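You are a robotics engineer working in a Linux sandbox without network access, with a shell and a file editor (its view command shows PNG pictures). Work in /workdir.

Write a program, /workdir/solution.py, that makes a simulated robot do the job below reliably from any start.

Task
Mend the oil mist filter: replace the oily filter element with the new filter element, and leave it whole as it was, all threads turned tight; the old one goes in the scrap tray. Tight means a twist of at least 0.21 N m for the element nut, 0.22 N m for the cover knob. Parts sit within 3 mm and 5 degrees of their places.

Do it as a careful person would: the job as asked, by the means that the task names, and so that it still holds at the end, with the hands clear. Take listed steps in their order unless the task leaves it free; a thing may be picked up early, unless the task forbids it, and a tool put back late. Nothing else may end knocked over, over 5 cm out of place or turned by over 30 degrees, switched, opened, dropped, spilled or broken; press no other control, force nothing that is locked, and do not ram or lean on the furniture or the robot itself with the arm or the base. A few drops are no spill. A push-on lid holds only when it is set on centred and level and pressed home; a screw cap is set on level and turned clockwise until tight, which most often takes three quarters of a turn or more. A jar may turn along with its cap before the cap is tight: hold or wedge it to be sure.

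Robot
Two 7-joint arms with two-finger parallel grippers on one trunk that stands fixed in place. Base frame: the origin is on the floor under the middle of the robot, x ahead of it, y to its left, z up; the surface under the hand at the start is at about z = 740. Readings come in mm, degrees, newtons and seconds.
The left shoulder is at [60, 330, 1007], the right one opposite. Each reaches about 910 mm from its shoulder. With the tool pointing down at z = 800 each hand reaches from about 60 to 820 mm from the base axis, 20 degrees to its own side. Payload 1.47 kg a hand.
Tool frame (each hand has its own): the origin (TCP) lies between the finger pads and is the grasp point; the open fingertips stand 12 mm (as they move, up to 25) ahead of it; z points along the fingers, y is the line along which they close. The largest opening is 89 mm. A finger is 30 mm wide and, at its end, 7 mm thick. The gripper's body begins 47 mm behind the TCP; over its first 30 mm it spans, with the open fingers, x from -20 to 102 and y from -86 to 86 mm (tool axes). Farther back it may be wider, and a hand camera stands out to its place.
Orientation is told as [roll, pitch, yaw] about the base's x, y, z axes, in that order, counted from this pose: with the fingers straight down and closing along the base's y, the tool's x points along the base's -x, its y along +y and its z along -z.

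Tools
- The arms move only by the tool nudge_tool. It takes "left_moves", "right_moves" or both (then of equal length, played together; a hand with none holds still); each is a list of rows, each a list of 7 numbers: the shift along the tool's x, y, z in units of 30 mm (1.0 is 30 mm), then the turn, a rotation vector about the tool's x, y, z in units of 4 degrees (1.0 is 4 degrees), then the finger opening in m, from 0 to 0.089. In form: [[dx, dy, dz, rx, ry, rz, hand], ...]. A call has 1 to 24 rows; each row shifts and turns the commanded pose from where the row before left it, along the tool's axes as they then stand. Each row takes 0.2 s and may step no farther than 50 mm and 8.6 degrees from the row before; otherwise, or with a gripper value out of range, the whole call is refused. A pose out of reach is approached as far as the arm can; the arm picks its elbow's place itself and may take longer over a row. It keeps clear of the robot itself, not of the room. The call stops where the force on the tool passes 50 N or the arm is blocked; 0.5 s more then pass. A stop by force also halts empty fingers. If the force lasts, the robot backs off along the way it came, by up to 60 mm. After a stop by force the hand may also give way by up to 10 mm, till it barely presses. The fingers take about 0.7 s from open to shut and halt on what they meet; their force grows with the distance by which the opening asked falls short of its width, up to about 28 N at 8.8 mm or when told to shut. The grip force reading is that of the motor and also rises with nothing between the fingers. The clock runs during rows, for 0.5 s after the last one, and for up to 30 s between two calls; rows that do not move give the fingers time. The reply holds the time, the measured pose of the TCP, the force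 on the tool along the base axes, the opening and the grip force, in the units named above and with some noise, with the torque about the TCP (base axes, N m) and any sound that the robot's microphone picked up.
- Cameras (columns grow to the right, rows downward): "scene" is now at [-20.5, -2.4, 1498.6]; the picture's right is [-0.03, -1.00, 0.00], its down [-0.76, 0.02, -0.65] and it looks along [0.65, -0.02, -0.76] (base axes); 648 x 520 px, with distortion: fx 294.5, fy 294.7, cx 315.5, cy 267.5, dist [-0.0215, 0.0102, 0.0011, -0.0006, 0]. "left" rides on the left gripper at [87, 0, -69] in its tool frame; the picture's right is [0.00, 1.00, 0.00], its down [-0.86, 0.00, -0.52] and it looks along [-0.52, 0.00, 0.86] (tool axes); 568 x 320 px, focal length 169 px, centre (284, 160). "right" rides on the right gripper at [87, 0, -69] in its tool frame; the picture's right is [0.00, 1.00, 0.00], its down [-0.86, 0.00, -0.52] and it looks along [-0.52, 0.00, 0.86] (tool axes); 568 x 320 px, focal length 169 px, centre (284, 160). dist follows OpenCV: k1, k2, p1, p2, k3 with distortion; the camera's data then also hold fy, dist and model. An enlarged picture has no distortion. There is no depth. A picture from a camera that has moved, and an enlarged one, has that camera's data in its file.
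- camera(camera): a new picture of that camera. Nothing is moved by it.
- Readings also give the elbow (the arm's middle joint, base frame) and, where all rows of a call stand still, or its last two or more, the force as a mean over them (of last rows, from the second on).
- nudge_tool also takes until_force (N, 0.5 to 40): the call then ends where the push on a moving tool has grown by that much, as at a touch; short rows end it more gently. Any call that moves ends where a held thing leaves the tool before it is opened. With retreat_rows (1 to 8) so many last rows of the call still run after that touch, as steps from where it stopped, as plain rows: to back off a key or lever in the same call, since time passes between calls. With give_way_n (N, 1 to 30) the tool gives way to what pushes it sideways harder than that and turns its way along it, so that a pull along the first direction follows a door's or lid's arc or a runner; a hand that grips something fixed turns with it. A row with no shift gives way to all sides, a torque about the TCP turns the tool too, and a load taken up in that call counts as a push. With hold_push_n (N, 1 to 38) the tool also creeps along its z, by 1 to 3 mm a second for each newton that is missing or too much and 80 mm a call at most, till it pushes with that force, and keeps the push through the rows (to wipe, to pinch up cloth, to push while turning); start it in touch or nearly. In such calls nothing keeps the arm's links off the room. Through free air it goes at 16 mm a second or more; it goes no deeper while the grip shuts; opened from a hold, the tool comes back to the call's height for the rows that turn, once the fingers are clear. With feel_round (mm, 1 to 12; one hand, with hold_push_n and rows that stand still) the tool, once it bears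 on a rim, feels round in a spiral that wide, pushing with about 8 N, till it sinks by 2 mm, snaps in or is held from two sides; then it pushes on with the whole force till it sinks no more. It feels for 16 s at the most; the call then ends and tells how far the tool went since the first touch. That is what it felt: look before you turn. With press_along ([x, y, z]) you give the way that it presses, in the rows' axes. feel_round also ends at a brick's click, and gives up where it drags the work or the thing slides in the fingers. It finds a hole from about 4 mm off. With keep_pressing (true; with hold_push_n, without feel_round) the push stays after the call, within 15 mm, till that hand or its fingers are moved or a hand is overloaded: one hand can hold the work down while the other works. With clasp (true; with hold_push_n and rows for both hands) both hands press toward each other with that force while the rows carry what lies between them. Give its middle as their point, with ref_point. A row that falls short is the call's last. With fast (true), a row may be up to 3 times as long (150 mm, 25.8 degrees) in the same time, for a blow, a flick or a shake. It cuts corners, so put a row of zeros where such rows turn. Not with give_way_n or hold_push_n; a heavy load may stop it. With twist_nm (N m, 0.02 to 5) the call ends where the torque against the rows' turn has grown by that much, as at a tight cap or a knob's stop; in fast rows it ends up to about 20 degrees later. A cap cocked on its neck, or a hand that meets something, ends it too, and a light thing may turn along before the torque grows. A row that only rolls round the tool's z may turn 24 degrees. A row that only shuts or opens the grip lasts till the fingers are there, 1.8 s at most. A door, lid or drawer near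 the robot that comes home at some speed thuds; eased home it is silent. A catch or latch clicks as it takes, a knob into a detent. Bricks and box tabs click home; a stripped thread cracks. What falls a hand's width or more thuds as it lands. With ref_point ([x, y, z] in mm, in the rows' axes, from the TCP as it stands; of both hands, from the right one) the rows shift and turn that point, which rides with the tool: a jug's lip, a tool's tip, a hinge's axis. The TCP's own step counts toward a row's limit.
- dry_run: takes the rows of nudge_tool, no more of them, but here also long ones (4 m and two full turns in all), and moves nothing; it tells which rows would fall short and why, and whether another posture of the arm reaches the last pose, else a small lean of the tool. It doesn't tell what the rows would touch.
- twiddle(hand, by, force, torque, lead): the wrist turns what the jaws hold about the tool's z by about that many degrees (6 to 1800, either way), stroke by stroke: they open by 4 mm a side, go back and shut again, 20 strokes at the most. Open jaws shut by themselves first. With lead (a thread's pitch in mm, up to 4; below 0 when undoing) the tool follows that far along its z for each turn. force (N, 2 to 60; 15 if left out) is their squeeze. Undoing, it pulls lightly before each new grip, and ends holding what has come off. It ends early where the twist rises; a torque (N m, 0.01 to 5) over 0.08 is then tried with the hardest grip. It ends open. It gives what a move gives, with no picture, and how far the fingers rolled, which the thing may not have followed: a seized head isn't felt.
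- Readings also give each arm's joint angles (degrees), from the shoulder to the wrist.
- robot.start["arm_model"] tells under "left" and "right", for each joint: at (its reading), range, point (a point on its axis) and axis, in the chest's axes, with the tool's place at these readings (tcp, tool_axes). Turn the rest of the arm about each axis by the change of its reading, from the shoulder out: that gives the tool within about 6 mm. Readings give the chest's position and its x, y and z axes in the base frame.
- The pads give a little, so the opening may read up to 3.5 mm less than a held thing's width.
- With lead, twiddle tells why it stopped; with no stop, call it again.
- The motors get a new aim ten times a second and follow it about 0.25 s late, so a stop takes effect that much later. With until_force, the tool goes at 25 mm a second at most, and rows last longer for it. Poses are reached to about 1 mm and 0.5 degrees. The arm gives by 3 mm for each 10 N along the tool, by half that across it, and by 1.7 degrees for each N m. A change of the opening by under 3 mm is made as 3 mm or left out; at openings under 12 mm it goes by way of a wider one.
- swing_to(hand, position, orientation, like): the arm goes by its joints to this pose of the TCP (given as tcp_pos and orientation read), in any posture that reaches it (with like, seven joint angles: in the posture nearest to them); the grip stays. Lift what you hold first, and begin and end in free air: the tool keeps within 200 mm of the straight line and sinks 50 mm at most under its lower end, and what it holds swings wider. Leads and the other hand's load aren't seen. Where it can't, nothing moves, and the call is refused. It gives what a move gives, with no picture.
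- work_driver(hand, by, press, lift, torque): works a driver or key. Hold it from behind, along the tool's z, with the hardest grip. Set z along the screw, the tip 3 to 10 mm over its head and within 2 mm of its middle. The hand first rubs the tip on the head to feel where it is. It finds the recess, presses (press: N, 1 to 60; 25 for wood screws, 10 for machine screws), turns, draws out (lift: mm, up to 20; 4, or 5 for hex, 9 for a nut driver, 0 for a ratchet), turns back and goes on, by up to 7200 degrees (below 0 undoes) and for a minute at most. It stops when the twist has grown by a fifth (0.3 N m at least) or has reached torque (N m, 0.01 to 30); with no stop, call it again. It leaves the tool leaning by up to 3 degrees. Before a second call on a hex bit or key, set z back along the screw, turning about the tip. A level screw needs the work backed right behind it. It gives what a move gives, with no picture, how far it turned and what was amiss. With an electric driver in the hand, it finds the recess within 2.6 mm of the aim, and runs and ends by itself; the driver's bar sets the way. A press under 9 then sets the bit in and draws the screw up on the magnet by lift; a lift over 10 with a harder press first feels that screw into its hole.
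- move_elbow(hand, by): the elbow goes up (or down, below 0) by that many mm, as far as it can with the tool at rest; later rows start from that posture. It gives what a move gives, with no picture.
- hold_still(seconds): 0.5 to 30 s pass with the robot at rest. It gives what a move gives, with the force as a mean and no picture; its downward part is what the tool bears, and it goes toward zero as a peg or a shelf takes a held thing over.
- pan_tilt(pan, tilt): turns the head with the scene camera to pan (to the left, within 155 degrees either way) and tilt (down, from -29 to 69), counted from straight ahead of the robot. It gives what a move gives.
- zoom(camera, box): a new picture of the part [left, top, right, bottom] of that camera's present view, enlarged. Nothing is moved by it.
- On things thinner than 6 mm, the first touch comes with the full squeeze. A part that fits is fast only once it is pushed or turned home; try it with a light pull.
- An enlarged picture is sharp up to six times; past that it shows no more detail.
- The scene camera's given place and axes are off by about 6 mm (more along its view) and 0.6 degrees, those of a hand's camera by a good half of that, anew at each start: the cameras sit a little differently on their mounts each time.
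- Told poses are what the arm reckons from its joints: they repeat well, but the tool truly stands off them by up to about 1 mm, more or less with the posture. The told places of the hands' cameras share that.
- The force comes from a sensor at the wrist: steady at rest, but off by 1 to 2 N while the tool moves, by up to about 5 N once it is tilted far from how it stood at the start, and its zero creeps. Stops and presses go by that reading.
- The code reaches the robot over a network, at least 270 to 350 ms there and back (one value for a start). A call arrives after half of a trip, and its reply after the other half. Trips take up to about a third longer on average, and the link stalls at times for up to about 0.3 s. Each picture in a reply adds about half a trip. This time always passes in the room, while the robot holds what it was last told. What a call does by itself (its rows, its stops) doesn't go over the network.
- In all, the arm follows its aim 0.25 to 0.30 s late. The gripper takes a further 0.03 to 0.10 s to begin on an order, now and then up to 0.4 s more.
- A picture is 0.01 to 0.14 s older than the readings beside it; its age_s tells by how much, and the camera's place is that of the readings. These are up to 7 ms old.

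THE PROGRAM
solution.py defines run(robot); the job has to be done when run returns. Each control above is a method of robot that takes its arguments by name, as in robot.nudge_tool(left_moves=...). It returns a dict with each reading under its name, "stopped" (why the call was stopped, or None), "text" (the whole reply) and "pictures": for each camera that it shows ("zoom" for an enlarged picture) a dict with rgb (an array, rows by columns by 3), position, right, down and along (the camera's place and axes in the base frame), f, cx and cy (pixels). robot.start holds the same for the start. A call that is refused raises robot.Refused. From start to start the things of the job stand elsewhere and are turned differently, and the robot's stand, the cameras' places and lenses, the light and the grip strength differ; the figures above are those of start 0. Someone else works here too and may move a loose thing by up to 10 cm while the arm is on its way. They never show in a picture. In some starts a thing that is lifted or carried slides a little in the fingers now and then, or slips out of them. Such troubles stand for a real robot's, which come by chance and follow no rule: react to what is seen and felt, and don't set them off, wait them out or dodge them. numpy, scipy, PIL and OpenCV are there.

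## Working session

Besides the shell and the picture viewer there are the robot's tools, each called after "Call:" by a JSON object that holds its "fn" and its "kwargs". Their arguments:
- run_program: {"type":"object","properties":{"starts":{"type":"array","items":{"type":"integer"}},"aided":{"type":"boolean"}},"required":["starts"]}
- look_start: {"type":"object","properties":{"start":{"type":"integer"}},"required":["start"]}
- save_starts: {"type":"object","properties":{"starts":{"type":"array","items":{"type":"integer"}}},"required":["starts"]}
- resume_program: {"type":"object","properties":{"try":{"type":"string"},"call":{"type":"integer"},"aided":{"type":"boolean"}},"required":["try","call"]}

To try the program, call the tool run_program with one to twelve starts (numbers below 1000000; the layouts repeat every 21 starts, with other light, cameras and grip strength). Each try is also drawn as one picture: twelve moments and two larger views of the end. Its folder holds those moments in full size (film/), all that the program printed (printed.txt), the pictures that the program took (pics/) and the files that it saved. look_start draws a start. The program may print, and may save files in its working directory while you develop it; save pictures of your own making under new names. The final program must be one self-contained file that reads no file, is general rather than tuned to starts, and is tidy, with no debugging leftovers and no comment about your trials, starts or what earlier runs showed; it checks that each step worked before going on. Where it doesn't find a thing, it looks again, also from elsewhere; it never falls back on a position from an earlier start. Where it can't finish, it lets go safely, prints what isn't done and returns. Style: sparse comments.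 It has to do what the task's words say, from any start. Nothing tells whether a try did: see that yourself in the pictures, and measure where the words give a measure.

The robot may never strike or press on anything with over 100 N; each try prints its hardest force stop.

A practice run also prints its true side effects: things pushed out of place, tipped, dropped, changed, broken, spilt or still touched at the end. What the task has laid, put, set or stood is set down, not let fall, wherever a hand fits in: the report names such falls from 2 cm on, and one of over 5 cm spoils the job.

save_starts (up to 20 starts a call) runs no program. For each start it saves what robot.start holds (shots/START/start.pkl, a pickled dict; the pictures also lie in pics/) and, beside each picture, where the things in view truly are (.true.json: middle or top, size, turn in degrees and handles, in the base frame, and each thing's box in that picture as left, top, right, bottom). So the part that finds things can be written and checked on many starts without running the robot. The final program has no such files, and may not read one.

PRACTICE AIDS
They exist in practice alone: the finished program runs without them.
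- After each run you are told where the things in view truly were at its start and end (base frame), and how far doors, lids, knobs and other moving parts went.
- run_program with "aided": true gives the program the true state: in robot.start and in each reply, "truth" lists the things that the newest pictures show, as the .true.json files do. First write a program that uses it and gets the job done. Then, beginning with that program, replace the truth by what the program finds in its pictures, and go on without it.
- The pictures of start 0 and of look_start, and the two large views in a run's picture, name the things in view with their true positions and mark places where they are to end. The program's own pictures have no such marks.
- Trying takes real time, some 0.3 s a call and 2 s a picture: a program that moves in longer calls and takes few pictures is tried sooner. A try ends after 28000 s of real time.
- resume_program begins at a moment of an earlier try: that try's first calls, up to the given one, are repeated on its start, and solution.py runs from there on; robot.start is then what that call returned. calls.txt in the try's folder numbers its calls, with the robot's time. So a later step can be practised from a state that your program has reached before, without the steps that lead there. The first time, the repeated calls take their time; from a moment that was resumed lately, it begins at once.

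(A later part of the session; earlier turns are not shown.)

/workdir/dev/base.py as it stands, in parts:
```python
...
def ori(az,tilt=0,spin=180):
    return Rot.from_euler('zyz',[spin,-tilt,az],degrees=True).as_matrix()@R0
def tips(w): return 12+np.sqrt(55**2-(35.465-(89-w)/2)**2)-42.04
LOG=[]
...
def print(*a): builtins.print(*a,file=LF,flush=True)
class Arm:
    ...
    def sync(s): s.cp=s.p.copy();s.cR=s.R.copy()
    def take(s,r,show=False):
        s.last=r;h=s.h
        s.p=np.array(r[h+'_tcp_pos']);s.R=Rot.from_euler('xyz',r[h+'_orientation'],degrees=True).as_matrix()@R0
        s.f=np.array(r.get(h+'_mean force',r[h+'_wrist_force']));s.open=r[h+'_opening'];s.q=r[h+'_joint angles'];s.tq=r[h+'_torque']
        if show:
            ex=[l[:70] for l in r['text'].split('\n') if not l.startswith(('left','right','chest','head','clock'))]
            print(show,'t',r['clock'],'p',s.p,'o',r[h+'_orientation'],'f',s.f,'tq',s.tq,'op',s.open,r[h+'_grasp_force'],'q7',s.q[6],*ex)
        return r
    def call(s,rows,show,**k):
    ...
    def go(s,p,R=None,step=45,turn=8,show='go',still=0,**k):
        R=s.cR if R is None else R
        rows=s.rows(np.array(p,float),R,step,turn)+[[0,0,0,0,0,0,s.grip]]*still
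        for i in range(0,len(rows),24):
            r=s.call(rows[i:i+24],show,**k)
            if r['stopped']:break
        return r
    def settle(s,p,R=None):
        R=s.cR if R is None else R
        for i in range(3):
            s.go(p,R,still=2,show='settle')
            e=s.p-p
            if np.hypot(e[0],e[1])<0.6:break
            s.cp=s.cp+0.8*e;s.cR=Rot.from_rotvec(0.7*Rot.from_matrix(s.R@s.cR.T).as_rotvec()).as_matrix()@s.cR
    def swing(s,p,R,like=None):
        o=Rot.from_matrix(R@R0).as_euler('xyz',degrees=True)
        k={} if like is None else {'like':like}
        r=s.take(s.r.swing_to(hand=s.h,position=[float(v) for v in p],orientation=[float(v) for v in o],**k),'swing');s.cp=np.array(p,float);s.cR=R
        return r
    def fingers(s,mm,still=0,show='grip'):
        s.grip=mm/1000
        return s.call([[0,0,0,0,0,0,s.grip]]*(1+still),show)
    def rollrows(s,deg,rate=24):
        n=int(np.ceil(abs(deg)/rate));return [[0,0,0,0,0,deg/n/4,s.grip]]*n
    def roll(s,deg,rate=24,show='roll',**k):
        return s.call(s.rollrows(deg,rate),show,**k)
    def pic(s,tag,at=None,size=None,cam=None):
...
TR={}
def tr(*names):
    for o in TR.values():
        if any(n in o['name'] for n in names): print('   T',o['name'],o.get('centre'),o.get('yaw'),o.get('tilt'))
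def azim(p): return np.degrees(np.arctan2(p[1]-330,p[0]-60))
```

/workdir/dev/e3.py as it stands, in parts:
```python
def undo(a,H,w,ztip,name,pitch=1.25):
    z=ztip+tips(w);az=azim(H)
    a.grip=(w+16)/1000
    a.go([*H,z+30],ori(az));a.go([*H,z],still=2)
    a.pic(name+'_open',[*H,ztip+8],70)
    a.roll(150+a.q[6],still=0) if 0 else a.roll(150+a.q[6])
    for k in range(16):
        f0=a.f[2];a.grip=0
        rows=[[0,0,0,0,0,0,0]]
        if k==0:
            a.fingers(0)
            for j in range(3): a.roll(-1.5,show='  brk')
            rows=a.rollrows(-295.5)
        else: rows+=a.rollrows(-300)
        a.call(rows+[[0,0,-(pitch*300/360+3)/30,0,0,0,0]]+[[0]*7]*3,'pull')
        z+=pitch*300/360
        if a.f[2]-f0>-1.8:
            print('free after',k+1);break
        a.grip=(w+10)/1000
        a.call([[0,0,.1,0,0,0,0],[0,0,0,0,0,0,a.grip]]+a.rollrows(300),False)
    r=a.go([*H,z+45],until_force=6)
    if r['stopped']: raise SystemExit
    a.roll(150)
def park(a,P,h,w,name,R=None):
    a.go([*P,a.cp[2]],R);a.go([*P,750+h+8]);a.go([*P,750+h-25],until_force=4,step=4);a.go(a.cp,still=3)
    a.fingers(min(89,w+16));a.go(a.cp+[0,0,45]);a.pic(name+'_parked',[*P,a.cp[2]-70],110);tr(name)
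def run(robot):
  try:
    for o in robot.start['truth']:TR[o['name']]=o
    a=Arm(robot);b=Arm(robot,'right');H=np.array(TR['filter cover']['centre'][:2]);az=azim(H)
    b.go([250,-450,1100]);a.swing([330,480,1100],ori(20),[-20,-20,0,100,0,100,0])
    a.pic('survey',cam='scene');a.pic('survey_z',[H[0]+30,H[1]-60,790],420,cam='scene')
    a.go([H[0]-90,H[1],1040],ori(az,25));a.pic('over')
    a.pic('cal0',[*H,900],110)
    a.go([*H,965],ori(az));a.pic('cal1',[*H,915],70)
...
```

Call:
{"fn": "resume_program", "kwargs": {"try": "006_start0", "call": 134, "aided": true}}

```text
start 0: the program crashed; ended at 636 s after 199 calls; force stops 0; side effects: none; picture: runs/007_start0/film.png
truly, at the start (base frame, mm): new filter element middle [687.0, -18.0, 780.0], turned 30.0 degrees; pressure disc middle [590.0, 180.0, 866.0], turned -90.0 degrees; filter cover middle [590.0, 180.0, 850.0], turned -90.0 degrees; element nut middle [590.0, 180.0, 878.0], turned -90.0 degrees; cover knob middle [590.0, 180.0, 908.0], turned -90.0 degrees; oily filter element middle [590.0, 180.0, 832.0], turned -90.0 degrees; scrap top [535.0, -90.0, 754.0], turned -90.0 degrees; scrap tray middle [535.0, -90.0, 767.0], turned -90.0 degrees
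truly, at the end (base frame, mm): new filter element middle [590.0, 180.0, 832.0], turned 48.0 degrees; pressure disc middle [591.0, 180.0, 866.0], turned 91.0 degrees; filter cover middle [590.0, 180.0, 850.0], turned -107.0 degrees; element nut middle [590.0, 180.0, 881.0], turned -142.0 degrees; cover knob middle [590.0, 180.0, 911.0], turned 40.0 degrees; oily filter element middle [535.0, -91.0, 784.0], turned -116.0 degrees; scrap top [535.0, -90.0, 754.0], turned -90.0 degrees; mist filter housing middle [590.0, 180.0, 828.0], turned -90.0 degrees; mist filter kit board middle [620.0, 180.0, 749.0], turned -90.0 degrees; mist filter leaflet middle [890.0, 180.0, 873.0], turned -90.0 degrees; scrap tray middle [535.0, -90.0, 767.0], turned -90.0 degrees
Traceback (most recent call last):
  File "solution.py", line 128, in run
    screw(a,H,36,'knob',901+tips(36),0.9)
    ~~~~~^^^^^^^^^^^^^^^^^^^^^^^^^^^^^^^^
  File "solution.py", line 104, in screw
    a.fingers(w+10);a.roll(a.q[6]-100);a.fingers(0,2)
                    ~~~~~~^^^^^^^^^^^^
  File "solution.py", line 67, in roll
    return s.call(s.rollrows(deg,rate),show,**k)
                  ~~~~~~~~~~^^^^^^^^^^
  File "solution.py", line 65, in rollrows
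    n=int(np.ceil(abs(deg)/rate));return [[0,0,0,0,0,deg/n/4,s.grip]]*n
                                                     ~~~^~
ZeroDivisionError: float division by zero
```

```bash
cd /workdir; cat runs/007_start0/log.txt | grep -v -E "^go.*\] op [0-9. ]* q7 [-0-9.]*$" | sed -E 's/ o \[[^]]*\]//; s/stopped in row ([0-9]+) \(left hand\)/STOP\1/' | cut -c1-150 | head -90
```

```text
settle t 296.9 p [687.6 -17.5 836.2] f [ 0.38 -0.32 -0.05] tq [0.04, 0.04, 0.03] op 67.5 0.2 q7 -11.3
settle t 298.5 p [687.4 -17.6 836.2] f [ 0.46 -0.3   0.08] tq [0.07, 0.06, 0.03] op 67.5 0.0 q7 -11.6
grip t 302.0 p [687.5 -17.8 795.5] f [ 0.39 -0.28 -0.01] tq [0.04, 0.04, 0.01] op 45.6 27.5 q7 -12.0
settle t 307.4 p [590.7 179.6 964.4] f [ 0.32  0.   -0.43] tq [0.04, 0.02, 0.02] op 45.6 27.7 q7 0.0
settle t 308.9 p [590.4 180.5 964.6] f [ 0.34 -0.25 -0.47] tq [0.04, 0.02, 0.03] op 45.6 27.4 q7 4.4
settle t 310.3 p [589.7 179.8 965.6] f [ 0.48 -0.13 -0.53] tq [0.04, 0.03, 0.03] op 45.6 28.2 q7 2.8
   T new filter element [589.0, 180.0, 950.0] 43.0 0
go t 316.9 p [589.8 179.6 847.6] f [ 0.3 -0.2  0.7] tq [0.04, 0.01, 0.03] op 45.6 27.7 q7 -22.1 STOP3: the force on the tool changed by as much
grip t 319.9 p [589.8 179.6 847.6] f [ 0.46 -0.29  0.  ] tq [0.04, 0.02, 0.03] op 65.6 0.0 q7 -22.1
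   T new filter element [590.0, 180.0, 832.0] 43.0 0
settle t 329.0 p [511.5 489.3 814.1] f [ 0.1  -0.12 -0.35] tq [0.06, -0.02, 0.02] op 65.6 0.2 q7 -9.7
grip t 332.7 p [511.4 488.8 775.1] f [-0.04 -0.2  -0.05] tq [0.04, 0.0, 0.02] op 44.0 28.2 q7 -12.7
settle t 337.2 p [589.9 179.6 940.2] f [ 0.08 -0.68 -0.33] tq [0.01, -0.02, 0.01] op 44.0 27.7 q7 -2.7
   T pressure disc [590.0, 180.0, 919.0] -125.0 0
go t 341.2 p [590.6 179.6 887.1] f [-0.3 -0.2  0.3] tq [0.05, -0.04, 0.03] op 44.0 28.6 q7 -4.1 STOP2: the force on the tool changed by as much
grip t 344.1 p [589.4 179.6 887. ] f [-0.02 -0.22 -0.33] tq [0.06, 0.02, 0.02] op 59.7 0.1 q7 -4.0
   T pressure disc [590.0, 180.0, 866.0] -125.0 0
settle t 352.5 p [510.  410.3 817.2] f [ 0.2  -0.46 -0.49] tq [0.08, -0.01, 0.02] op 49.7 0.0 q7 -6.1
grip t 356.1 p [510.  409.9 777.1] f [ 0.05 -0.32 -0.22] tq [0.05, 0.03, 0.02] op 28.1 28.1 q7 -10.1
roll t 362.9 p [589.5 180.2 944.7] f [ 0.1 -0.3 -0.6] tq [0.05, 0.01, 0.02] op 28.1 27.9 q7 140.0
settle t 365.1 p [589.2 180.3 942.3] f [-0.03 -0.44 -0.84] tq [0.08, -0.01, 0.01] op 28.1 28.1 q7 139.9
settle t 366.6 p [589.7 179.9 941.8] f [-0.01 -0.35 -0.82] tq [0.09, -0.02, 0.01] op 28.1 28.2 q7 140.4
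   T element nut [590.0, 180.0, 923.0] 17.0 0
go t 369.8 p [589.9 179.8 904.5] f [ 0.2 -0.5  0.4] tq [0.07, 0.01, 0.02] op 28.1 27.3 q7 139.4 STOP2: the force on the tool changed by as much
   T element nut [590.0, 180.0, 885.0] 17.0 0
z over seat 6.764560476432507
push t 374.4 p [589.9 179.8 904.5] f [-0.54 -0.27  1.98] tq [0.07, 0.03, 0.02] op 28.1 27.5 q7 139.4
roll t 378.5 p [590.1 179.8 903.4] f [ 0.1 -0.3  0. ] tq [0.07, -0.02, 0.06] op 28.1 27.7 q7 -134.1
   T element nut [590.0, 180.0, 884.0] 93.0 0
pull t 380.6 p [590.1 179.8 903.4] f [ 2.52 -1.11 -5.17] tq [0.05, -0.07, 0.03] op 28.1 28.3 q7 -134.1
z over seat 4.064560476432462
roll t 393.3 p [590.  179.8 900.9] f [ 0.8 -0.9 -0.4] tq [0.08, -0.04, 0.0] op 27.3 28.0 q7 -134.5
   T element nut [590.0, 180.0, 883.0] 173.0 0
pull t 395.4 p [590.  179.8 900.9] f [ 0.86 -0.99 -2.69] tq [0.03, -0.02, -0.01] op 27.3 27.8 q7 -134.5
z over seat 1.3645604764325299
roll t 408.7 p [590.1 180.  898. ] f [ 0.2 -0.2 -0.3] tq [0.06, -0.02, 0.01] op 27.5 28.1 q7 -134.4
   T element nut [590.0, 180.0, 883.0] -106.0 0
pull t 410.8 p [590.1 180.  898. ] f [ 0.8  -0.66 -2.57] tq [0.08, -0.01, 0.03] op 27.5 28.0 q7 -134.4
z over seat -1.9354395235675383
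roll t 423.6 p [589.9 179.8 895. ] f [ 0.8 -0.9 -2.7] tq [0.07, -0.05, 0.0] op 27.5 28.3 q7 -134.1
   T element nut [590.0, 180.0, 882.0] -26.0 0
pull t 425.7 p [590.  179.8 895. ] f [ 0.86 -1.06 -5.48] tq [0.05, -0.02, 0.04] op 27.5 27.8 q7 -134.1
z over seat -2.8354395235675156
roll t 435.0 p [590.  179.4 894.9] f [ 0.5 -0.2  0.7] tq [0.04, -0.03, 0.04] op 27.5 27.5 q7 109.3 STOP3: the torque grew by the amount asked; the
   T element nut [590.0, 180.0, 881.0] -51.0 0
grip t 436.7 p [590.  179.5 894.8] f [ 0.   -0.45 -0.33] tq [0.1, -0.01, 0.03] op 38.3 0.1 q7 109.3
roll t 437.8 p [590.  178.8 894.9] f [ 0.  -0.6 -0.4] tq [0.09, -0.02, 0.03] op 38.3 0.1 q7 100.2
grip t 439.4 p [590.1 179.4 895. ] f [-0.4  -0.41 -0.2 ] tq [0.1, 0.0, 0.04] op 27.5 27.2 q7 100.2
  tight t 440.9 p [590.  179.4 895. ] f [-0.17 -0.4  -0.49] tq [0.07, -0.02, 0.05] op 27.5 27.9 q7 98.3
  tight t 442.3 p [590.  179.4 895. ] f [-0.15 -0.67 -0.36] tq [0.09, -0.03, 0.06] op 27.5 28.2 q7 96.7
  tight t 443.7 p [590.  179.4 894.9] f [-0.19 -0.76 -0.41] tq [0.1, -0.04, 0.06] op 27.5 27.5 q7 94.6
  tight t 445.3 p [590.  179.4 894.9] f [-0.08 -0.6  -0.63] tq [0.09, -0.02, 0.05] op 27.5 27.9 q7 92.7
  tight t 446.7 p [590.  179.4 894.9] f [-0.04 -0.48 -0.51] tq [0.1, -0.02, 0.05] op 27.5 28.2 q7 90.8
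  tight t 448.2 p [590.  179.4 894.9] f [-0.07 -0.28 -0.46] tq [0.12, 0.0, 0.05] op 27.5 28.0 q7 88.9
  tight t 449.7 p [590.  179.4 894.9] f [-0.05 -0.43 -0.47] tq [0.11, 0.01, 0.04] op 27.5 28.1 q7 87.1
  tight t 451.2 p [589.9 179.4 894.9] f [-0.08 -0.77 -0.45] tq [0.11, -0.01, 0.05] op 27.5 28.0 q7 84.9
  tight t 452.6 p [589.9 179.4 894.9] f [-0.12 -0.82 -0.47] tq [0.09, 0.0, 0.05] op 27.5 28.2 q7 83.3
  tight t 454.1 p [589.9 179.5 894.9] f [-0.04 -0.73 -0.5 ] tq [0.11, 0.01, 0.05] op 27.5 28.0 q7 81.3
  tight t 455.5 p [589.9 179.5 894.9] f [ 0.03 -0.67 -0.42] tq [0.14, 0.03, 0.05] op 27.5 27.8 q7 79.5
  tight t 456.9 p [589.9 179.5 894.9] f [-0.03 -0.32 -0.46] tq [0.09, -0.02, 0.06] op 27.5 28.1 q7 77.6
  tight t 458.3 p [589.9 179.5 894.9] f [-0.02 -0.58 -0.4 ] tq [0.09, -0.03, 0.05] op 27.5 28.1 q7 75.5
  tight t 459.8 p [589.9 179.5 894.9] f [-0.06 -0.56 -0.56] tq [0.1, -0.01, 0.07] op 27.5 28.0 q7 73.7
  tight t 461.2 p [589.8 179.5 894.9] f [-0.04 -0.7  -0.41] tq [0.08, -0.02, 0.08] op 27.5 27.8 q7 71.9
  tight t 462.7 p [589.8 179.5 894.9] f [-0.08 -0.67 -0.45] tq [0.1, -0.03, 0.08] op 27.5 27.5 q7 69.9
  tight t 464.1 p [589.8 179.5 894.9] f [-0.04 -0.47 -0.32] tq [0.09, -0.04, 0.08] op 27.5 28.2 q7 67.9
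  tight t 465.6 p [589.8 179.5 894.8] f [ 0.01 -0.62 -0.42] tq [0.15, -0.01, 0.1] op 27.5 27.9 q7 66.1
  tight t 467.1 p [589.8 179.5 894.9] f [-0.01 -0.7  -0.46] tq [0.12, -0.01, 0.09] op 27.5 27.8 q7 64.3
  tight t 468.6 p [589.8 179.5 894.9] f [-0.1  -0.72 -0.39] tq [0.1, 0.0, 0.11] op 27.5 27.9 q7 62.3
  tight t 470.0 p [589.8 179.5 894.8] f [ 0.12 -0.71 -0.44] tq [0.09, 0.01, 0.1] op 27.5 28.3 q7 60.5
  tight t 471.5 p [589.8 179.6 894.8] f [ 0.04 -0.69 -0.33] tq [0.12, 0.02, 0.09] op 27.5 27.4 q7 58.7
  tight t 472.9 p [589.8 179.6 894.8] f [ 0.09 -0.72 -0.33] tq [0.1, 0.03, 0.1] op 27.5 27.8 q7 56.4
  tight t 474.4 p [589.7 179.6 894.8] f [-0.07 -0.59 -0.27] tq [0.12, -0.06, 0.1] op 27.5 27.9 q7 54.6
  tight t 475.8 p [589.8 179.6 894.8] f [-2.87 -0.09  0.45] tq [0.08, -0.03, 0.1] op 27.5 28.0 q7 52.6
  tight t 477.3 p [589.7 179.6 894.8] f [-0.3  -0.66 -0.24] tq [0.08, 0.0, 0.11] op 27.5 27.5 q7 50.8
  tight t 478.7 p [589.8 179.6 894.8] f [-2.99  0.04  0.45] tq [0.11, -0.04, 0.1] op 27.5 27.7 q7 49.0
  tight t 480.1 p [589.8 179.6 894.8] f [-3.11  0.06  0.5 ] tq [0.12, -0.12, 0.11] op 27.5 27.2 q7 47.0
  tight t 481.8 p [589.8 179.6 894.8] f [-3.16  0.    0.54] tq [0.14, -0.03, 0.12] op 27.5 28.1 q7 45.1
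  tight t 483.2 p [589.8 179.6 894.8] f [-3.1  -0.05  0.51] tq [0.11, -0.04, 0.12] op 27.5 27.6 q7 43.3
  tight t 484.7 p [589.8 179.7 894.8] f [-3.23 -0.22  0.5 ] tq [0.12, -0.1, 0.12] op 27.5 28.1 q7 41.3
  tight t 486.1 p [589.8 179.7 894.8] f [-3.18 -0.29  0.5 ] tq [0.11, -0.08, 0.11] op 27.5 27.6 q7 39.3
  tight t 487.6 p [589.8 179.7 894.8] f [-3.07 -0.14  0.38] tq [0.1, -0.05, 0.11] op 27.5 28.0 q7 37.4
  tight t 489.1 p [589.7 179.7 894.8] f [-0.38 -0.47 -0.5 ] tq [0.11, -0.05, 0.09] op 27.5 28.0 q7 35.6
  tight t 490.5 p [589.8 179.7 894.8] f [-3.1  -0.11  0.41] tq [0.1, -0.07, 0.1] op 27.5 28.0 q7 33.8
  tight t 491.9 p [589.8 179.7 894.8] f [-3.3  -0.26  0.42] tq [0.07, -0.09, 0.11] op 27.5 28.0 q7 31.8
  tight t 493.4 p [589.8 179.7 894.8] f [-2.31 -0.68  0.1 ] tq [0.12, -0.05, 0.11] op 27.5 27.7 q7 29.7
  tight t 494.9 p [589.7 179.8 894.8] f [-0.39 -0.72 -0.52] tq [0.09, -0.04, 0.1] op 27.5 28.0 q7 27.8
  tight t 496.3 p [589.8 179.8 894.8] f [-2.98 -0.13  0.29] tq [0.11, -0.05, 0.11] op 27.5 28.2 q7 25.8
  tight t 497.8 p [589.8 179.8 894.8] f [-0.3  -0.31 -0.49] tq [0.09, -0.02, 0.09] op 27.5 27.9 q7 24.0
  tight t 499.2 p [589.8 179.8 894.8] f [-2.9   0.18  0.52] tq [0.14, -0.01, 0.11] op 27.5 28.1 q7 22.2
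  tight t 500.7 p [589.8 179.8 894.8] f [-0.37 -0.4  -0.58] tq [0.08, 0.01, 0.1] op 27.5 28.2 q7 20.3
```

```bash
cd /workdir; cat runs/007_start0/log.txt | grep -v -E "^go.*\] op [0-9. ]* q7 [-0-9.]*$" | sed -E 's/ o \[[^]]*\]//; s/stopped in row ([0-9]+) \(left hand\)/STOP\1/' | cut -c1-130 | tail -n +91 | grep -v tight | tail -32; grep -n -B1 -A1 STOP runs/007_start0/log.txt | head -0; grep "torque grew" runs/007_start0/printed.txt | head -1; tail -45 runs/007_start0/calls.txt | tr '\n' ';'
```

```text
go t 537.0 p [590.3 180.1 880.7] f [ 0.5 -0.6 -0.3] tq [0.07, -0.03, 0.04] op 57.5 27.8 q7 5.2 STOP3: the force on the tool change
grip t 539.9 p [590.2 180.2 880.6] f [ 0.32 -0.55 -0.54] tq [0.06, -0.04, 0.06] op 79.7 0.0 q7 5.2
   T filter cover [590.0, 180.0, 850.0] -90.0 0
   T cover knob [511.0, 329.0, 760.0] 1.0 0
settle t 548.9 p [510.9 329.4 817.3] f [-0.06 -0.54 -0.7 ] tq [0.1, -0.03, 0.01] op 57.5 0.1 q7 -3.1
grip t 552.6 p [511.2 329.6 777.6] f [-0.18 -0.49 -0.62] tq [0.09, 0.0, 0.0] op 35.9 28.2 q7 -5.0
roll t 558.1 p [590.1 180.  944.8] f [-0.1 -0.6 -0.6] tq [0.11, -0.03, 0.0] op 35.9 28.2 q7 141.1
settle t 559.6 p [590.3 179.7 942.6] f [-0.08 -0.37 -0.61] tq [0.07, -0.02, 0.01] op 35.9 27.9 q7 140.9
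   T cover knob [591.0, 179.0, 926.0] 132.0 1
go t 561.8 p [589.6 180.3 931.1] f [-0.4 -0.3  0.1] tq [0.08, -0.02, 0.01] op 35.9 27.3 q7 140.7 STOP1: the force on the tool chan
   T cover knob [590.0, 180.0, 914.0] 133.0 0
z over seat 5.875566205847122
push t 566.4 p [589.6 180.3 931.1] f [-0.77 -0.35  1.65] tq [0.09, -0.01, 0.01] op 35.9 27.8 q7 140.7
roll t 571.3 p [589.8 179.4 930.4] f [-2.9 -2.5  3.1] tq [0.09, -0.05, 0.04] op 35.9 27.7 q7 -136.4
   T cover knob [590.0, 180.0, 914.0] -153.0 0
pull t 573.4 p [589.9 179.4 930.5] f [-0.24 -3.43 -1.22] tq [0.12, -0.08, 0.02] op 35.9 27.8 q7 -136.3
z over seat 3.775566205847099
roll t 585.7 p [589.6 179.3 928.3] f [-1.9 -3.  -0.5] tq [0.13, -0.06, 0.05] op 35.1 27.8 q7 -138.1
   T cover knob [590.0, 180.0, 913.0] -77.0 0
pull t 587.8 p [589.6 179.3 928.3] f [-1.   -3.5  -1.92] tq [0.15, -0.01, 0.01] op 35.1 28.2 q7 -137.9
z over seat 1.775566205847099
roll t 603.5 p [589.9 179.8 926.2] f [ 0.5 -0.7 -2.6] tq [0.05, -0.08, -0.02] op 35.9 27.8 q7 -137.3
   T cover knob [590.0, 180.0, 912.0] 1.0 0
pull t 605.6 p [589.9 179.8 926.3] f [ 0.53 -0.82 -5.7 ] tq [0.04, -0.04, -0.02] op 35.9 27.5 q7 -137.3
z over seat -0.12443379415287836
roll t 622.3 p [589.9 180.  923.9] f [ 0.3 -0.6 -2.5] tq [0.06, -0.09, 0.0] op 35.1 28.5 q7 -137.5
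   T cover knob [590.0, 180.0, 911.0] 78.0 0
pull t 624.4 p [589.9 180.  923.9] f [ 0.57 -0.87 -5.81] tq [0.06, -0.02, -0.01] op 35.1 28.1 q7 -137.5
z over seat -2.6244337941528784
roll t 634.2 p [590.3 180.  922.5] f [ 0.2 -0.4 -0.6] tq [0.1, -0.04, -0.02] op 35.6 27.2 q7 100.0 STOP4: the torque grew by the a
   T cover knob [590.0, 180.0, 911.0] 40.0 0
grip t 635.9 p [590.3 180.  922.5] f [-0.22 -0.43 -0.61] tq [0.08, -0.02, 0.01] op 45.6 0.1 q7 100.0
289 547.3 s zoom;290 548.9 s nudge_tool;291 550.7 s nudge_tool;292 552.6 s nudge_tool;293 554.2 s nudge_tool;294 555.9 s nudge_tool;295 558.1 s nudge_tool;296 559.6 s nudge_tool;297 559.9 s zoom;298 561.8 s nudge_tool;299 563.4 s nudge_tool;300 563.8 s zoom;301 565.0 s nudge_tool;302 566.4 s nudge_tool;303 571.3 s nudge_tool;304 571.6 s zoom;305 573.4 s nudge_tool;306 574.5 s nudge_tool;307 576.5 s nudge_tool;308 579.9 s nudge_tool;309 581.6 s nudge_tool;310 585.7 s nudge_tool;311 586.0 s zoom;312 587.8 s nudge_tool;313 588.9 s nudge_tool;314 590.6 s nudge_tool;315 593.9 s nudge_tool;316 595.1 s nudge_tool;317 603.5 s nudge_tool;318 603.8 s zoom;319 605.6 s nudge_tool;320 606.6 s nudge_tool;321 608.6 s nudge_tool;322 611.9 s nudge_tool;323 613.1 s nudge_tool;324 622.3 s nudge_tool;325 622.6 s zoom;326 624.4 s nudge_tool;327 625.4 s nudge_tool;328 627.5 s nudge_tool;329 630.7 s nudge_tool;330 632.5 s nudge_tool;331 634.2 s nudge_tool;332 634.5 s zoom;333 635.9 s nudge_tool;
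```

```bash
cd /workdir; python3 - <<'E'
s=open('dev/base.py').read()
s=s.replace("n=int(np.ceil(abs(deg)/rate));","n=max(1,int(np.ceil(abs(deg)/rate)));").replace("l[:70]","l[:130]")
open('dev/base.py','w').write(s)
s=open('dev/e3.py').read()
s=s[:s.index('def run(')]
s=s.replace("if a.f[2]-f0>-1.8:","if a.p[2]>z+2.2:").replace("pitch*300/360+3)/30","pitch*300/360+4)/30").replace("[0,0,.1,0,0,0,0]","[0,0,4/30,0,0,0,0]").replace("pitch=1.25","pitch=1.0")
s+='''
def test(a,H,w,ztip,name,mode):
    a.grip=(w+16)/1000
    a.go([*H,ztip+tips(w)+30],ori(azim(H)));a.settle(np.array([*H,ztip+tips(w)]))
    a.roll(100+a.q[6]);a.fingers(0,2);a.pic('x',[*H,900],50);tr(name)
    for j in range(6): a.call(a.rollrows(-3)+[[0]*7]*2,'  loosen')
    a.roll(-162);a.pic('x',[*H,900],50);tr(name)
    if mode in(0,1):
        a.roll(130)
        for j in range(45):
            a.call(a.rollrows(3)+[[0]*7]*2,'  tight')
            if abs(a.tq[2])>(0.4 if mode==0 else 1.2):break
    elif mode==2:
        a.roll(240,rate=24,twist_nm=0.1);a.call([[0]*7]*3,'  rest');a.pic('x',[*H,900],50);tr(name)
        a.roll(40,rate=2,twist_nm=0.2);a.call([[0]*7]*3,'  rest')
    elif mode==3:
        a.roll(240,rate=12,twist_nm=0.3);a.call([[0]*7]*3,'  rest')
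    elif mode==4:
        a.take(a.r.twiddle(hand='left',by=400,force=25,torque=0.3,lead=1.0),'twiddle');a.sync()
    a.pic('x',[*H,900],50);tr(name)
    a.fingers(w+14,2);a.roll(a.q[6]);a.go([*H,ztip+tips(w)+30],ori(azim(H)))
def run(robot):
  try:
    for o in robot.start['truth']:TR[o['name']]=o
    a=Arm(robot);b=Arm(robot,'right');H=np.array(TR['filter cover']['centre'][:2]);az=azim(H)
    mode={687:0,732:1,765:2,731:3,808:4}[int(TR['new filter element']['centre'][0])]
    b.go([250,-450,1100]);a.swing([H[0]-60,H[1],1040],ori(az),[20,0,0,90,0,80,0])
    test(a,H,36,901,'knob',mode)
    undo(a,H,36,901,'knob');a.pic('knob_held',a.p+[0,0,-15],70);tr('knob')
    park(a,H+[-80,150],tips(36)+3,36,'knob')
    a.grip=0.089
    a.go([*a.cp[:2],960]);a.go([*H,960],ori(az,45));a.go([*H,880],step=20,still=2);a.fingers(0,2)
    assert not a.go([*H,1000],step=15,until_force=12)['stopped']
    P=H+[90,300]
    park(a,P,78,60,'cover',ori(azim(P),45))
    a.go([*a.cp[:2],980]);a.go([*H,980],ori(az))
    test(a,H,28,873,'nut',mode)
  finally: pickle.dump(LOG,open('log.pkl','wb'))
'''
open('dev/e5.py','w').write(s)
E
cat dev/base.py dev/e5.py > solution.py
cat > dev/fl.sh <<'E'
#!/bin/bash
sed -E 's/ p \[[^]]*\] o \[[^]]*\]//; s/stopped in row ([0-9]+) \(left hand\)/STOP\1/' "$@"
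E
chmod +x dev/fl.sh
```

```text
(no output)
```

Call:
{"fn": "run_program", "kwargs": {"starts": [0,1,2,3,4], "aided": true}}

```text
start 0: the program ran to its end; ended at 298 s after 162 calls; force stops 0; side effects: none; picture: runs/008_start0/film.png
truly, at the start (base frame, mm): new filter element middle [687.0, -18.0, 780.0], turned 30.0 degrees; pressure disc middle [590.0, 180.0, 866.0], turned -90.0 degrees; filter cover middle [590.0, 180.0, 850.0], turned -90.0 degrees; element nut middle [590.0, 180.0, 878.0], turned -90.0 degrees; cover knob middle [590.0, 180.0, 908.0], turned -90.0 degrees; oily filter element middle [590.0, 180.0, 832.0], turned -90.0 degrees; scrap top [535.0, -90.0, 754.0], turned -90.0 degrees; scrap tray middle [535.0, -90.0, 767.0], turned -90.0 degrees
truly, at the end (base frame, mm): new filter element middle [687.0, -18.0, 780.0], turned 30.0 degrees; pressure disc middle [590.0, 180.0, 866.0], turned -91.0 degrees; filter cover middle [680.0, 480.0, 798.0], turned -61.0 degrees; element nut middle [590.0, 180.0, 878.0], turned -88.0 degrees; cover knob middle [510.0, 330.0, 760.0], turned -37.0 degrees; oily filter element middle [590.0, 180.0, 832.0], turned -90.0 degrees; scrap top [535.0, -90.0, 754.0], turned -90.0 degrees; mist filter housing middle [590.0, 180.0, 828.0], turned -90.0 degrees; mist filter kit board middle [620.0, 180.0, 749.0], turned -90.0 degrees; mist filter leaflet middle [890.0, 180.0, 873.0], turned -90.0 degrees; scrap tray middle [535.0, -90.0, 767.0], turned -90.0 degrees

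start 1: the program ran to its end; ended at 325 s after 175 calls; force stops 0; side effects: none; picture: runs/008_start1/film.png
truly, at the start (base frame, mm): new filter element middle [732.0, 23.0, 780.0], turned -171.0 degrees; pressure disc middle [590.0, 180.0, 866.0], turned -90.0 degrees; filter cover middle [590.0, 180.0, 850.0], turned -90.0 degrees; element nut middle [590.0, 180.0, 878.0], turned -90.0 degrees; cover knob middle [590.0, 180.0, 908.0], turned -90.0 degrees; oily filter element middle [590.0, 180.0, 832.0], turned -90.0 degrees; scrap top [535.0, -90.0, 754.0], turned -90.0 degrees; scrap tray middle [535.0, -90.0, 767.0], turned -90.0 degrees
truly, at the end (base frame, mm): new filter element middle [732.0, 23.0, 780.0], turned -171.0 degrees; pressure disc middle [590.0, 180.0, 866.0], turned -90.0 degrees; filter cover middle [679.0, 479.0, 798.0], turned -60.0 degrees; element nut middle [590.0, 180.0, 878.0], turned -88.0 degrees; cover knob middle [511.0, 330.0, 760.0], turned -48.0 degrees; oily filter element middle [590.0, 180.0, 832.0], turned -90.0 degrees; scrap top [535.0, -90.0, 754.0], turned -90.0 degrees; mist filter housing middle [590.0, 180.0, 828.0], turned -90.0 degrees; mist filter kit board middle [620.0, 180.0, 749.0], turned -90.0 degrees; mist filter leaflet middle [890.0, 180.0, 873.0], turned -90.0 degrees; scrap tray middle [535.0, -90.0, 767.0], turned -90.0 degrees

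start 2: the program ran to its end; ended at 220 s after 95 calls; force stops 0; side effects: mf housing is still touched; picture: runs/008_start2/film.png
truly, at the start (base frame, mm): new filter element middle [765.0, -29.0, 780.0], turned 76.0 degrees; pressure disc middle [640.0, 130.0, 866.0], turned -90.0 degrees; filter cover middle [640.0, 130.0, 850.0], turned -90.0 degrees; element nut middle [640.0, 130.0, 878.0], turned -90.0 degrees; cover knob middle [640.0, 130.0, 908.0], turned -90.0 degrees; oily filter element middle [640.0, 130.0, 832.0], turned -90.0 degrees; scrap top [585.0, -140.0, 754.0], turned -90.0 degrees
truly, at the end (base frame, mm): new filter element middle [765.0, -28.0, 780.0], turned 76.0 degrees; pressure disc middle [644.0, 136.0, 866.0], turned -78.0 degrees; filter cover middle [608.0, 410.0, 782.0], turned -124.0 degrees; element nut middle [644.0, 136.0, 878.0], turned -78.0 degrees; cover knob middle [559.0, 281.0, 760.0], turned -7.0 degrees; oily filter element middle [644.0, 136.0, 832.0], turned -78.0 degrees; scrap top [585.0, -139.0, 754.0], turned -90.0 degrees; mist filter housing middle [644.0, 136.0, 828.0], turned -78.0 degrees; mist filter kit board middle [670.0, 131.0, 749.0], turned -90.0 degrees; mist filter leaflet middle [940.0, 130.0, 873.0], turned -90.0 degrees; scrap tray middle [585.0, -139.0, 767.0], turned -90.0 degrees

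start 3: the program ran to its end; ended at 190 s after 89 calls; force stops 0; side effects: none; picture: runs/008_start3/film.png
truly, at the start (base frame, mm): new filter element middle [731.0, -13.0, 780.0], turned 150.0 degrees; pressure disc middle [590.0, 180.0, 866.0], turned -90.0 degrees; filter cover middle [590.0, 180.0, 850.0], turned -90.0 degrees; element nut middle [590.0, 180.0, 878.0], turned -90.0 degrees; cover knob middle [590.0, 180.0, 908.0], turned -90.0 degrees; oily filter element middle [590.0, 180.0, 832.0], turned -90.0 degrees; scrap top [535.0, -90.0, 754.0], turned -90.0 degrees; scrap tray middle [535.0, -90.0, 767.0], turned -90.0 degrees; mist filter housing middle [590.0, 180.0, 828.0], turned -90.0 degrees
truly, at the end (base frame, mm): new filter element middle [731.0, -13.0, 780.0], turned 150.0 degrees; pressure disc middle [590.0, 180.0, 866.0], turned -90.0 degrees; filter cover middle [680.0, 481.0, 798.0], turned -60.0 degrees; element nut middle [590.0, 180.0, 878.0], turned -86.0 degrees; cover knob middle [508.0, 328.0, 760.0], turned -22.0 degrees; oily filter element middle [590.0, 180.0, 832.0], turned -90.0 degrees; scrap top [535.0, -90.0, 754.0], turned -90.0 degrees; mist filter housing middle [590.0, 180.0, 828.0], turned -90.0 degrees; mist filter kit board middle [620.0, 180.0, 749.0], turned -90.0 degrees; mist filter leaflet middle [890.0, 180.0, 873.0], turned -90.0 degrees; scrap tray middle [535.0, -90.0, 767.0], turned -90.0 degrees

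start 4: the program ran to its end; ended at 214 s after 85 calls; force stops 0; side effects: none; picture: runs/008_start4/film.png
truly, at the start (base frame, mm): new filter element middle [808.0, -9.0, 780.0], turned 155.0 degrees; pressure disc middle [690.0, 130.0, 866.0], turned -90.0 degrees; filter cover middle [690.0, 130.0, 850.0], turned -90.0 degrees; element nut middle [690.0, 130.0, 878.0], turned -90.0 degrees; cover knob middle [690.0, 130.0, 908.0], turned -90.0 degrees; oily filter element middle [690.0, 130.0, 832.0], turned -90.0 degrees; scrap top [635.0, -140.0, 754.0], turned -90.0 degrees; scrap tray middle [635.0, -140.0, 767.0], turned -90.0 degrees
truly, at the end (base frame, mm): new filter element middle [808.0, -9.0, 780.0], turned 155.0 degrees; pressure disc middle [690.0, 130.0, 866.0], turned -90.0 degrees; filter cover middle [778.0, 430.0, 798.0], turned -65.0 degrees; element nut middle [690.0, 130.0, 878.0], turned -82.0 degrees; cover knob middle [609.0, 280.0, 760.0], turned -29.0 degrees; oily filter element middle [690.0, 130.0, 832.0], turned -90.0 degrees; scrap top [635.0, -140.0, 754.0], turned -90.0 degrees; mist filter housing middle [690.0, 130.0, 828.0], turned -90.0 degrees; mist filter kit board middle [720.0, 130.0, 749.0], turned -90.0 degrees; mist filter leaflet middle [990.0, 130.0, 873.0], turned -90.0 degrees; scrap tray middle [635.0, -140.0, 767.0], turned -90.0 degrees
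```

```bash
cd /workdir; python3 - <<'E'
import re
for s in range(5):
    print('==',s);row=[]
    for l in open(f'runs/008_start{s}/log.txt'):
        m=re.match(r'\s*(\w+) t ([\d.]+).*o \[[^]]*, ([-\d.]+)\].* tq \[[^]]*, ([-\d.]+)\] op.*q7 [-\d.]+(.*)',l)
        if m and m[1] in('loosen','tight'):
            row.append(f'{m[4]}'+(f'<{m[5]}>' if m[5].strip() else ''));continue
        if row: print('   ',' '.join(row));row=[]
        if m and (m[1] in('rest','twiddle') or 'torque' in m[5] or 'sound' in m[5]): print(m[1],m[2],'yaw',m[3],'tq',m[4],m[5])
        if l.startswith(('   T','free')):print(l.rstrip())
E
```

```text
== 0
   T cover knob [590.0, 180.0, 908.0] -90.0 0
    -0.06 -0.05 -0.04 -0.05 -0.04 -0.02
   T cover knob [590.0, 180.0, 909.0] 90.0 0
    0.05 0.04 0.03 0.03 0.04 0.03 0.05 0.05 0.04 0.04 0.04 0.06 0.06 0.07 0.08 0.08 0.09 0.1 0.15 0.21 0.24 0.14 0.12 0.16 0.32 0.23 0.19 0.38 0.4 0.34 0.37 0.41
   T cover knob [590.0, 180.0, 908.0] -125.0 0
free after 8
   T cover knob [590.0, 180.0, 960.0] -37.0 0
   T cover knob [510.0, 330.0, 760.0] -37.0 0
   T filter cover [680.0, 480.0, 798.0] -61.0 0
   T cover knob [510.0, 330.0, 760.0] -37.0 0
   T element nut [590.0, 180.0, 878.0] -90.0 0
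    -0.17 -0.13 -0.18 -0.27 -0.32 -0.27
   T element nut [590.0, 180.0, 878.0] -83.0 0
    0.22 0.14 0.15 0.26 0.32 0.34 0.26 0.22 0.2 0.13 0.11 0.18 0.24 0.3 0.21 0.19 0.2 0.13 0.24 0.3 0.34 0.25 0.27 0.21 0.14 0.12 0.18 0.26 0.26 0.26 0.22 0.18 0.14 0.23 0.3 0.27 0.28 0.24 0.18 0.13 0.13 0.16 0.27 0.3 0.24
   T element nut [590.0, 180.0, 878.0] -88.0 0
== 1
   T cover knob [590.0, 180.0, 908.0] -90.0 0
    -0.06 -0.06 -0.05 -0.06 -0.05 -0.04
   T cover knob [590.0, 180.0, 909.0] 90.0 0
    0.04 0.04 0.04 0.04 0.04 0.03 0.03 0.03 0.03 0.04 0.04 0.04 0.05 0.06 0.06 0.07 0.08 0.1 0.15 0.13 0.22 0.2 0.2 0.31 0.29 0.23 0.27 0.4 0.28 0.42 0.33 0.51 0.59 0.4 0.43 0.24 0.05 0.2 0.3 0.26 0.41 0.15 0.61 0.28 0.42
   T cover knob [590.0, 180.0, 908.0] -133.0 0
free after 8
   T cover knob [590.0, 180.0, 960.0] -48.0 0
   T cover knob [511.0, 330.0, 760.0] -48.0 0
   T filter cover [679.0, 479.0, 798.0] -60.0 0
   T cover knob [511.0, 330.0, 760.0] -48.0 0
   T element nut [590.0, 180.0, 878.0] -90.0 0
    -0.24 -0.14 -0.13 -0.24 -0.28 -0.33
   T element nut [590.0, 180.0, 878.0] -39.0 0
    0.18 0.15 0.16 0.26 0.3 0.3 0.26 0.22 0.15 0.15 0.13 0.19 0.27 0.27 0.26 0.2 0.16 0.17 0.25 0.32 0.31 0.15 0.21 0.19 0.16 0.13 0.2 0.29 0.29 0.23 0.2 0.14 0.15 0.26 0.31 0.33 0.27 0.23 0.17 0.12 0.12 0.19 0.25 0.3 0.24
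   T element nut [590.0, 180.0, 878.0] -88.0 0
== 2
   T cover knob [640.0, 130.0, 908.0] -90.0 0
    -0.06 -0.05 -0.04 -0.04 -0.01 0.01
   T cover knob [640.0, 130.0, 909.0] 91.0 0
roll 30.6 yaw 60.4 tq -0.07  stopped in row 9 (left hand): the torque grew by the amount asked; the commanded pose is now the measured one
rest 32.2 yaw 60.4 tq -0.03 
   T cover knob [640.0, 130.0, 908.0] -89.0 0
roll 35.9 yaw 51.9 tq -0.07  stopped in row 6 (left hand): the torque grew by the amount asked; the commanded pose is now the measured one
rest 37.4 yaw 52.0 tq -0.01 
   T cover knob [640.0, 130.0, 908.0] -98.0 0
free after 8
   T cover knob [640.0, 130.0, 960.0] -7.0 0
   T cover knob [559.0, 281.0, 760.0] -7.0 0
   T filter cover [608.0, 409.0, 782.0] -124.0 93
   T cover knob [559.0, 281.0, 760.0] -7.0 0
   T element nut [643.0, 142.0, 881.0] -87.0 3
    0.17 0.14 0.1 0.11 0.13 0.05
   T element nut [650.0, 127.0, 883.0] -72.0 5
roll 202.8 yaw 79.1 tq 0.0  stopped in row 8 (left hand): the torque grew by the amount asked; the commanded pose is now the measured one
rest 204.3 yaw 79.1 tq 0.01 
   T element nut [644.0, 136.0, 878.0] -78.0 0
rest 213.0 yaw 39.1 tq 0.01 
   T element nut [644.0, 136.0, 878.0] -78.0 0
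== 3
   T cover knob [590.0, 180.0, 908.0] -90.0 0
    -0.06 -0.05 -0.04 -0.05 -0.03 -0.03
   T cover knob [590.0, 180.0, 909.0] 90.0 0
roll 32.5 yaw 44.1 tq -0.36  stopped in row 18 (left hand): the torque grew by the amount asked; the commanded pose is now the measured one
rest 34.0 yaw 44.6 tq -0.01 
   T cover knob [590.0, 180.0, 908.0] -113.0 0
free after 8
   T cover knob [590.0, 180.0, 959.0] -21.0 0
   T cover knob [508.0, 328.0, 760.0] -22.0 0
   T filter cover [680.0, 481.0, 798.0] -60.0 0
   T cover knob [508.0, 328.0, 760.0] -22.0 0
   T element nut [590.0, 180.0, 878.0] -90.0 0
    -0.15 -0.25 -0.3 -0.35 -0.25 -0.24
   T element nut [590.0, 180.0, 878.0] -85.0 0
roll 183.5 yaw -121.9 tq -0.09  stopped in row 3 (left hand): the torque grew by the amount asked; the commanded pose is now the measured one
rest 185.0 yaw -121.8 tq -0.13 
   T element nut [590.0, 180.0, 878.0] -86.0 0
== 4
   T cover knob [690.0, 130.0, 908.0] -90.0 0
    -0.05 -0.05 -0.03 -0.04 -0.04 -0.01
   T cover knob [690.0, 130.0, 909.0] 90.0 0
twiddle 44.2 yaw 91.8 tq 0.01  fingers rolled: 202.0 strokes: 3 stopped: the twist at the wrist rose to the torque asked for
   T cover knob [690.0, 130.0, 908.0] -119.0 0
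free after 8
   T cover knob [689.0, 130.0, 960.0] -29.0 0
   T cover knob [609.0, 280.0, 760.0] -29.0 0
   T filter cover [778.0, 430.0, 798.0] -65.0 0
   T cover knob [609.0, 280.0, 760.0] -29.0 0
   T element nut [690.0, 130.0, 878.0] -90.0 0
    -0.27 -0.18 -0.14 -0.1 -0.2 -0.28
   T element nut [690.0, 130.0, 878.0] -44.0 0
twiddle 208.6 yaw -114.2 tq -0.01  fingers rolled: 43.0 strokes: 2 stopped: the twist at the wrist rose to the torque asked for
   T element nut [690.0, 130.0, 878.0] -82.0 0
```

```bash
cd /workdir; grep -n -A24 "T cover knob \[559" runs/008_start2/log.txt | head -34| sed -E 's/ o \[[^]]*\]//' | cut -c1-190; for d in runs/006_start{0,10,13,5} runs/008_start{1,2,3,4}; do echo -n "$d "; grep ^pull $d/log.txt | head -3 | grep -o "op [0-9. ]*" | tr '\n' ' '; echo; done
```

```text
50:   T cover knob [559.0, 281.0, 760.0] -7.0 0
51-go t 139.4 p [558.9 280.6 960. ] f [-0.2  0.5 -0.4] tq [-0.08, -0.03, 0.0] op 88.7 0.1 q7 -13.6
52-go t 141.7 p [639.7 129.8 959.7] f [-0.4 -0.1 -1.3] tq [-0.07, -0.18, 0.05] op 88.7 0.1 q7 -1.9
53-go t 143.8 p [640.1 129.9 879.4] f [-0.21  0.21 -1.29] tq [-0.08, -0.14, 0.01] op 88.7 0.0 q7 -2.1
54-grip t 145.7 p [640.2 129.8 879.6] f [-0.19  0.26 -1.19] tq [-0.08, -0.15, 0.0] op 57.7 28.2 q7 -2.1
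55-go t 151.5 p [ 640.8  130.1 1000.3] f [-0.2  0.5 -2.2] tq [-0.11, -0.17, -0.01] op 57.7 28.1 q7 -0.5
56-go t 154.0 p [728.3 429.5 999.6] f [-0.2  1.1 -0.6] tq [-0.13, -0.1, -0.06] op 0.0 22.1 q7 -8.6 heard: thud stopped in row 7 (left hand): the held thing left the tool; the commanded pose 
57-go t 157.4 p [669.2 737.1 838.7] f [-0.4  0.6 -0.6] tq [-0.09, -0.11, -0.02] op 0.0 22.4 q7 -62.3
58-go t 160.9 p [668.  737.6 805.7] f [-0.1  0.6 -0.4] tq [-0.11, -0.08, -0.02] op 0.0 21.8 q7 -64.6
59-go t 162.7 p [668.1 737.5 805.8] f [-0.15  0.71 -0.54] tq [-0.12, -0.08, -0.03] op 0.0 22.1 q7 -64.5
60-grip t 164.4 p [668.  737.7 804.8] f [-0.21  0.61 -0.72] tq [-0.1, -0.14, -0.03] op 76.0 0.0 q7 -64.6
61-go t 166.4 p [668.1 738.  848.3] f [-0.4  0.5 -0.7] tq [-0.09, -0.14, -0.02] op 76.0 0.0 q7 -61.4
62-   T filter cover [608.0, 409.0, 782.0] -124.0 93
63:   T cover knob [559.0, 281.0, 760.0] -7.0 0
64-go t 169.4 p [669.2 737.5 981.6] f [-0.3  0.7 -0.8] tq [-0.11, -0.13, -0.03] op 76.0 0.2 q7 -50.6
65-go t 171.7 p [727.8 430.8 980.9] f [-0.1  1.   0.2] tq [-0.13, -0.01, 0.0] op 76.0 0.1 q7 2.6
66-go t 173.1 p [728.1 430.4 927.8] f [-0.2  0.3  0. ] tq [-0.04, -0.04, 0.01] op 44.1 0.2 q7 2.8
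67-settle t 174.6 p [727.6 430.1 897.8] f [ 0.14  0.4  -0.71] tq [-0.05, -0.02, -0.01] op 44.1 0.0 q7 3.0
68-settle t 177.2 p [691.9 182.6 897.5] f [-0.32  0.05 -0.25] tq [-0.07, -0.03, 0.0] op 44.1 0.0 q7 7.2
69-settle t 179.0 p [657.1 144.  898.2] f [ 8.45  6.16 -1.09] tq [-0.06, -0.15, 0.01] op 44.1 0.1 q7 6.6
70-roll t 181.0 p [654.3 130.4 904. ] f [ 8.3 -8.1  4.4] tq [0.01, -0.04, -0.03] op 44.1 0.0 q7 -92.4
71-grip t 187.3 p [646.  124.3 902.7] f [ -8.03 -11.52   6.31] tq [0.18, -0.04, 0.18] op 23.2 22.2 q7 -91.6
72-   T element nut [643.0, 142.0, 881.0] -87.0 3
73-  loosen t 189.5 p [646.9 124.2 902.7] f [ -8.37 -12.01   5.83] tq [0.17, -0.05, 0.17] op 23.2 21.5 q7 -89.2
74-  loosen t 191.0 p [647.3 125.2 902.6] f [ -7.11 -11.76   5.48] tq [0.13, -0.03, 0.14] op 23.2 22.0 q7 -86.4
75-  loosen t 192.6 p [648.2 125.1 902.5] f [ -4.36 -11.47   4.72] tq [0.09, -0.03, 0.1] op 23.2 21.8 q7 -83.5
76-  loosen t 194.1 p [649.4 126.1 902.7] f [ -2.43 -11.37   4.24] tq [0.07, -0.06, 0.11] op 23.2 21.9 q7 -80.8
77-  loosen t 195.6 p [650.2 125.6 902.6] f [ -0.99 -11.1    4.08] tq [0.07, -0.07, 0.13] op 23.2 21.8 q7 -78.2
78-  loosen t 197.1 p [650.8 127.4 902.9] f [  0.8  -10.91   3.95] tq [0.09, 0.0, 0.05] op 23.2 21.7 q7 -75.6
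79-roll t 199.4 p [650.7 142.1 907.8] f [-15.6  10.6  16.2] tq [-0.35, -0.08, -0.26] op 23.2 21.7 q7 74.3
80-   T element nut [650.0, 127.0, 883.0] -72.0 5
81-roll t 202.8 p [649.7 122.1 905.7] f [ 0.  -1.3  0.1] tq [-0.03, -0.04, 0.0] op 23.2 22.0 q7 -70.6 stopped in row 8 (left hand): the torque grew by the amount asked; the commanded pose is
82-  rest t 204.3 p [649.7 122.1 905.7] f [-0.42 -2.39  0.64] tq [-0.03, -0.02, 0.01] op 23.2 21.7 q7 -70.6
83-   T element nut [644.0, 136.0, 878.0] -78.0 0
runs/006_start0 op 35.6 28.0  op 35.6 27.9  op 35.9 27.4  
runs/006_start10 op 35.5 27.1  op 36.0 27.5  op 35.5 27.8  
runs/006_start13 op 36.0 27.2  op 35.2 27.9  op 36.0 27.7  
runs/006_start5 op 35.6 27.8  op 35.6 27.6  op 35.9 27.4  
runs/008_start1 op 35.7 27.3  op 35.7 28.1  op 36.0 27.7  
runs/008_start2 op 35.7 27.8  op 35.1 27.7  op 35.7 27.6  
runs/008_start3 op 35.7 27.5  op 35.1 27.6  op 36.0 28.1  
runs/008_start4 op 35.6 28.2  op 35.3 27.2  op 35.6 28.1  
```

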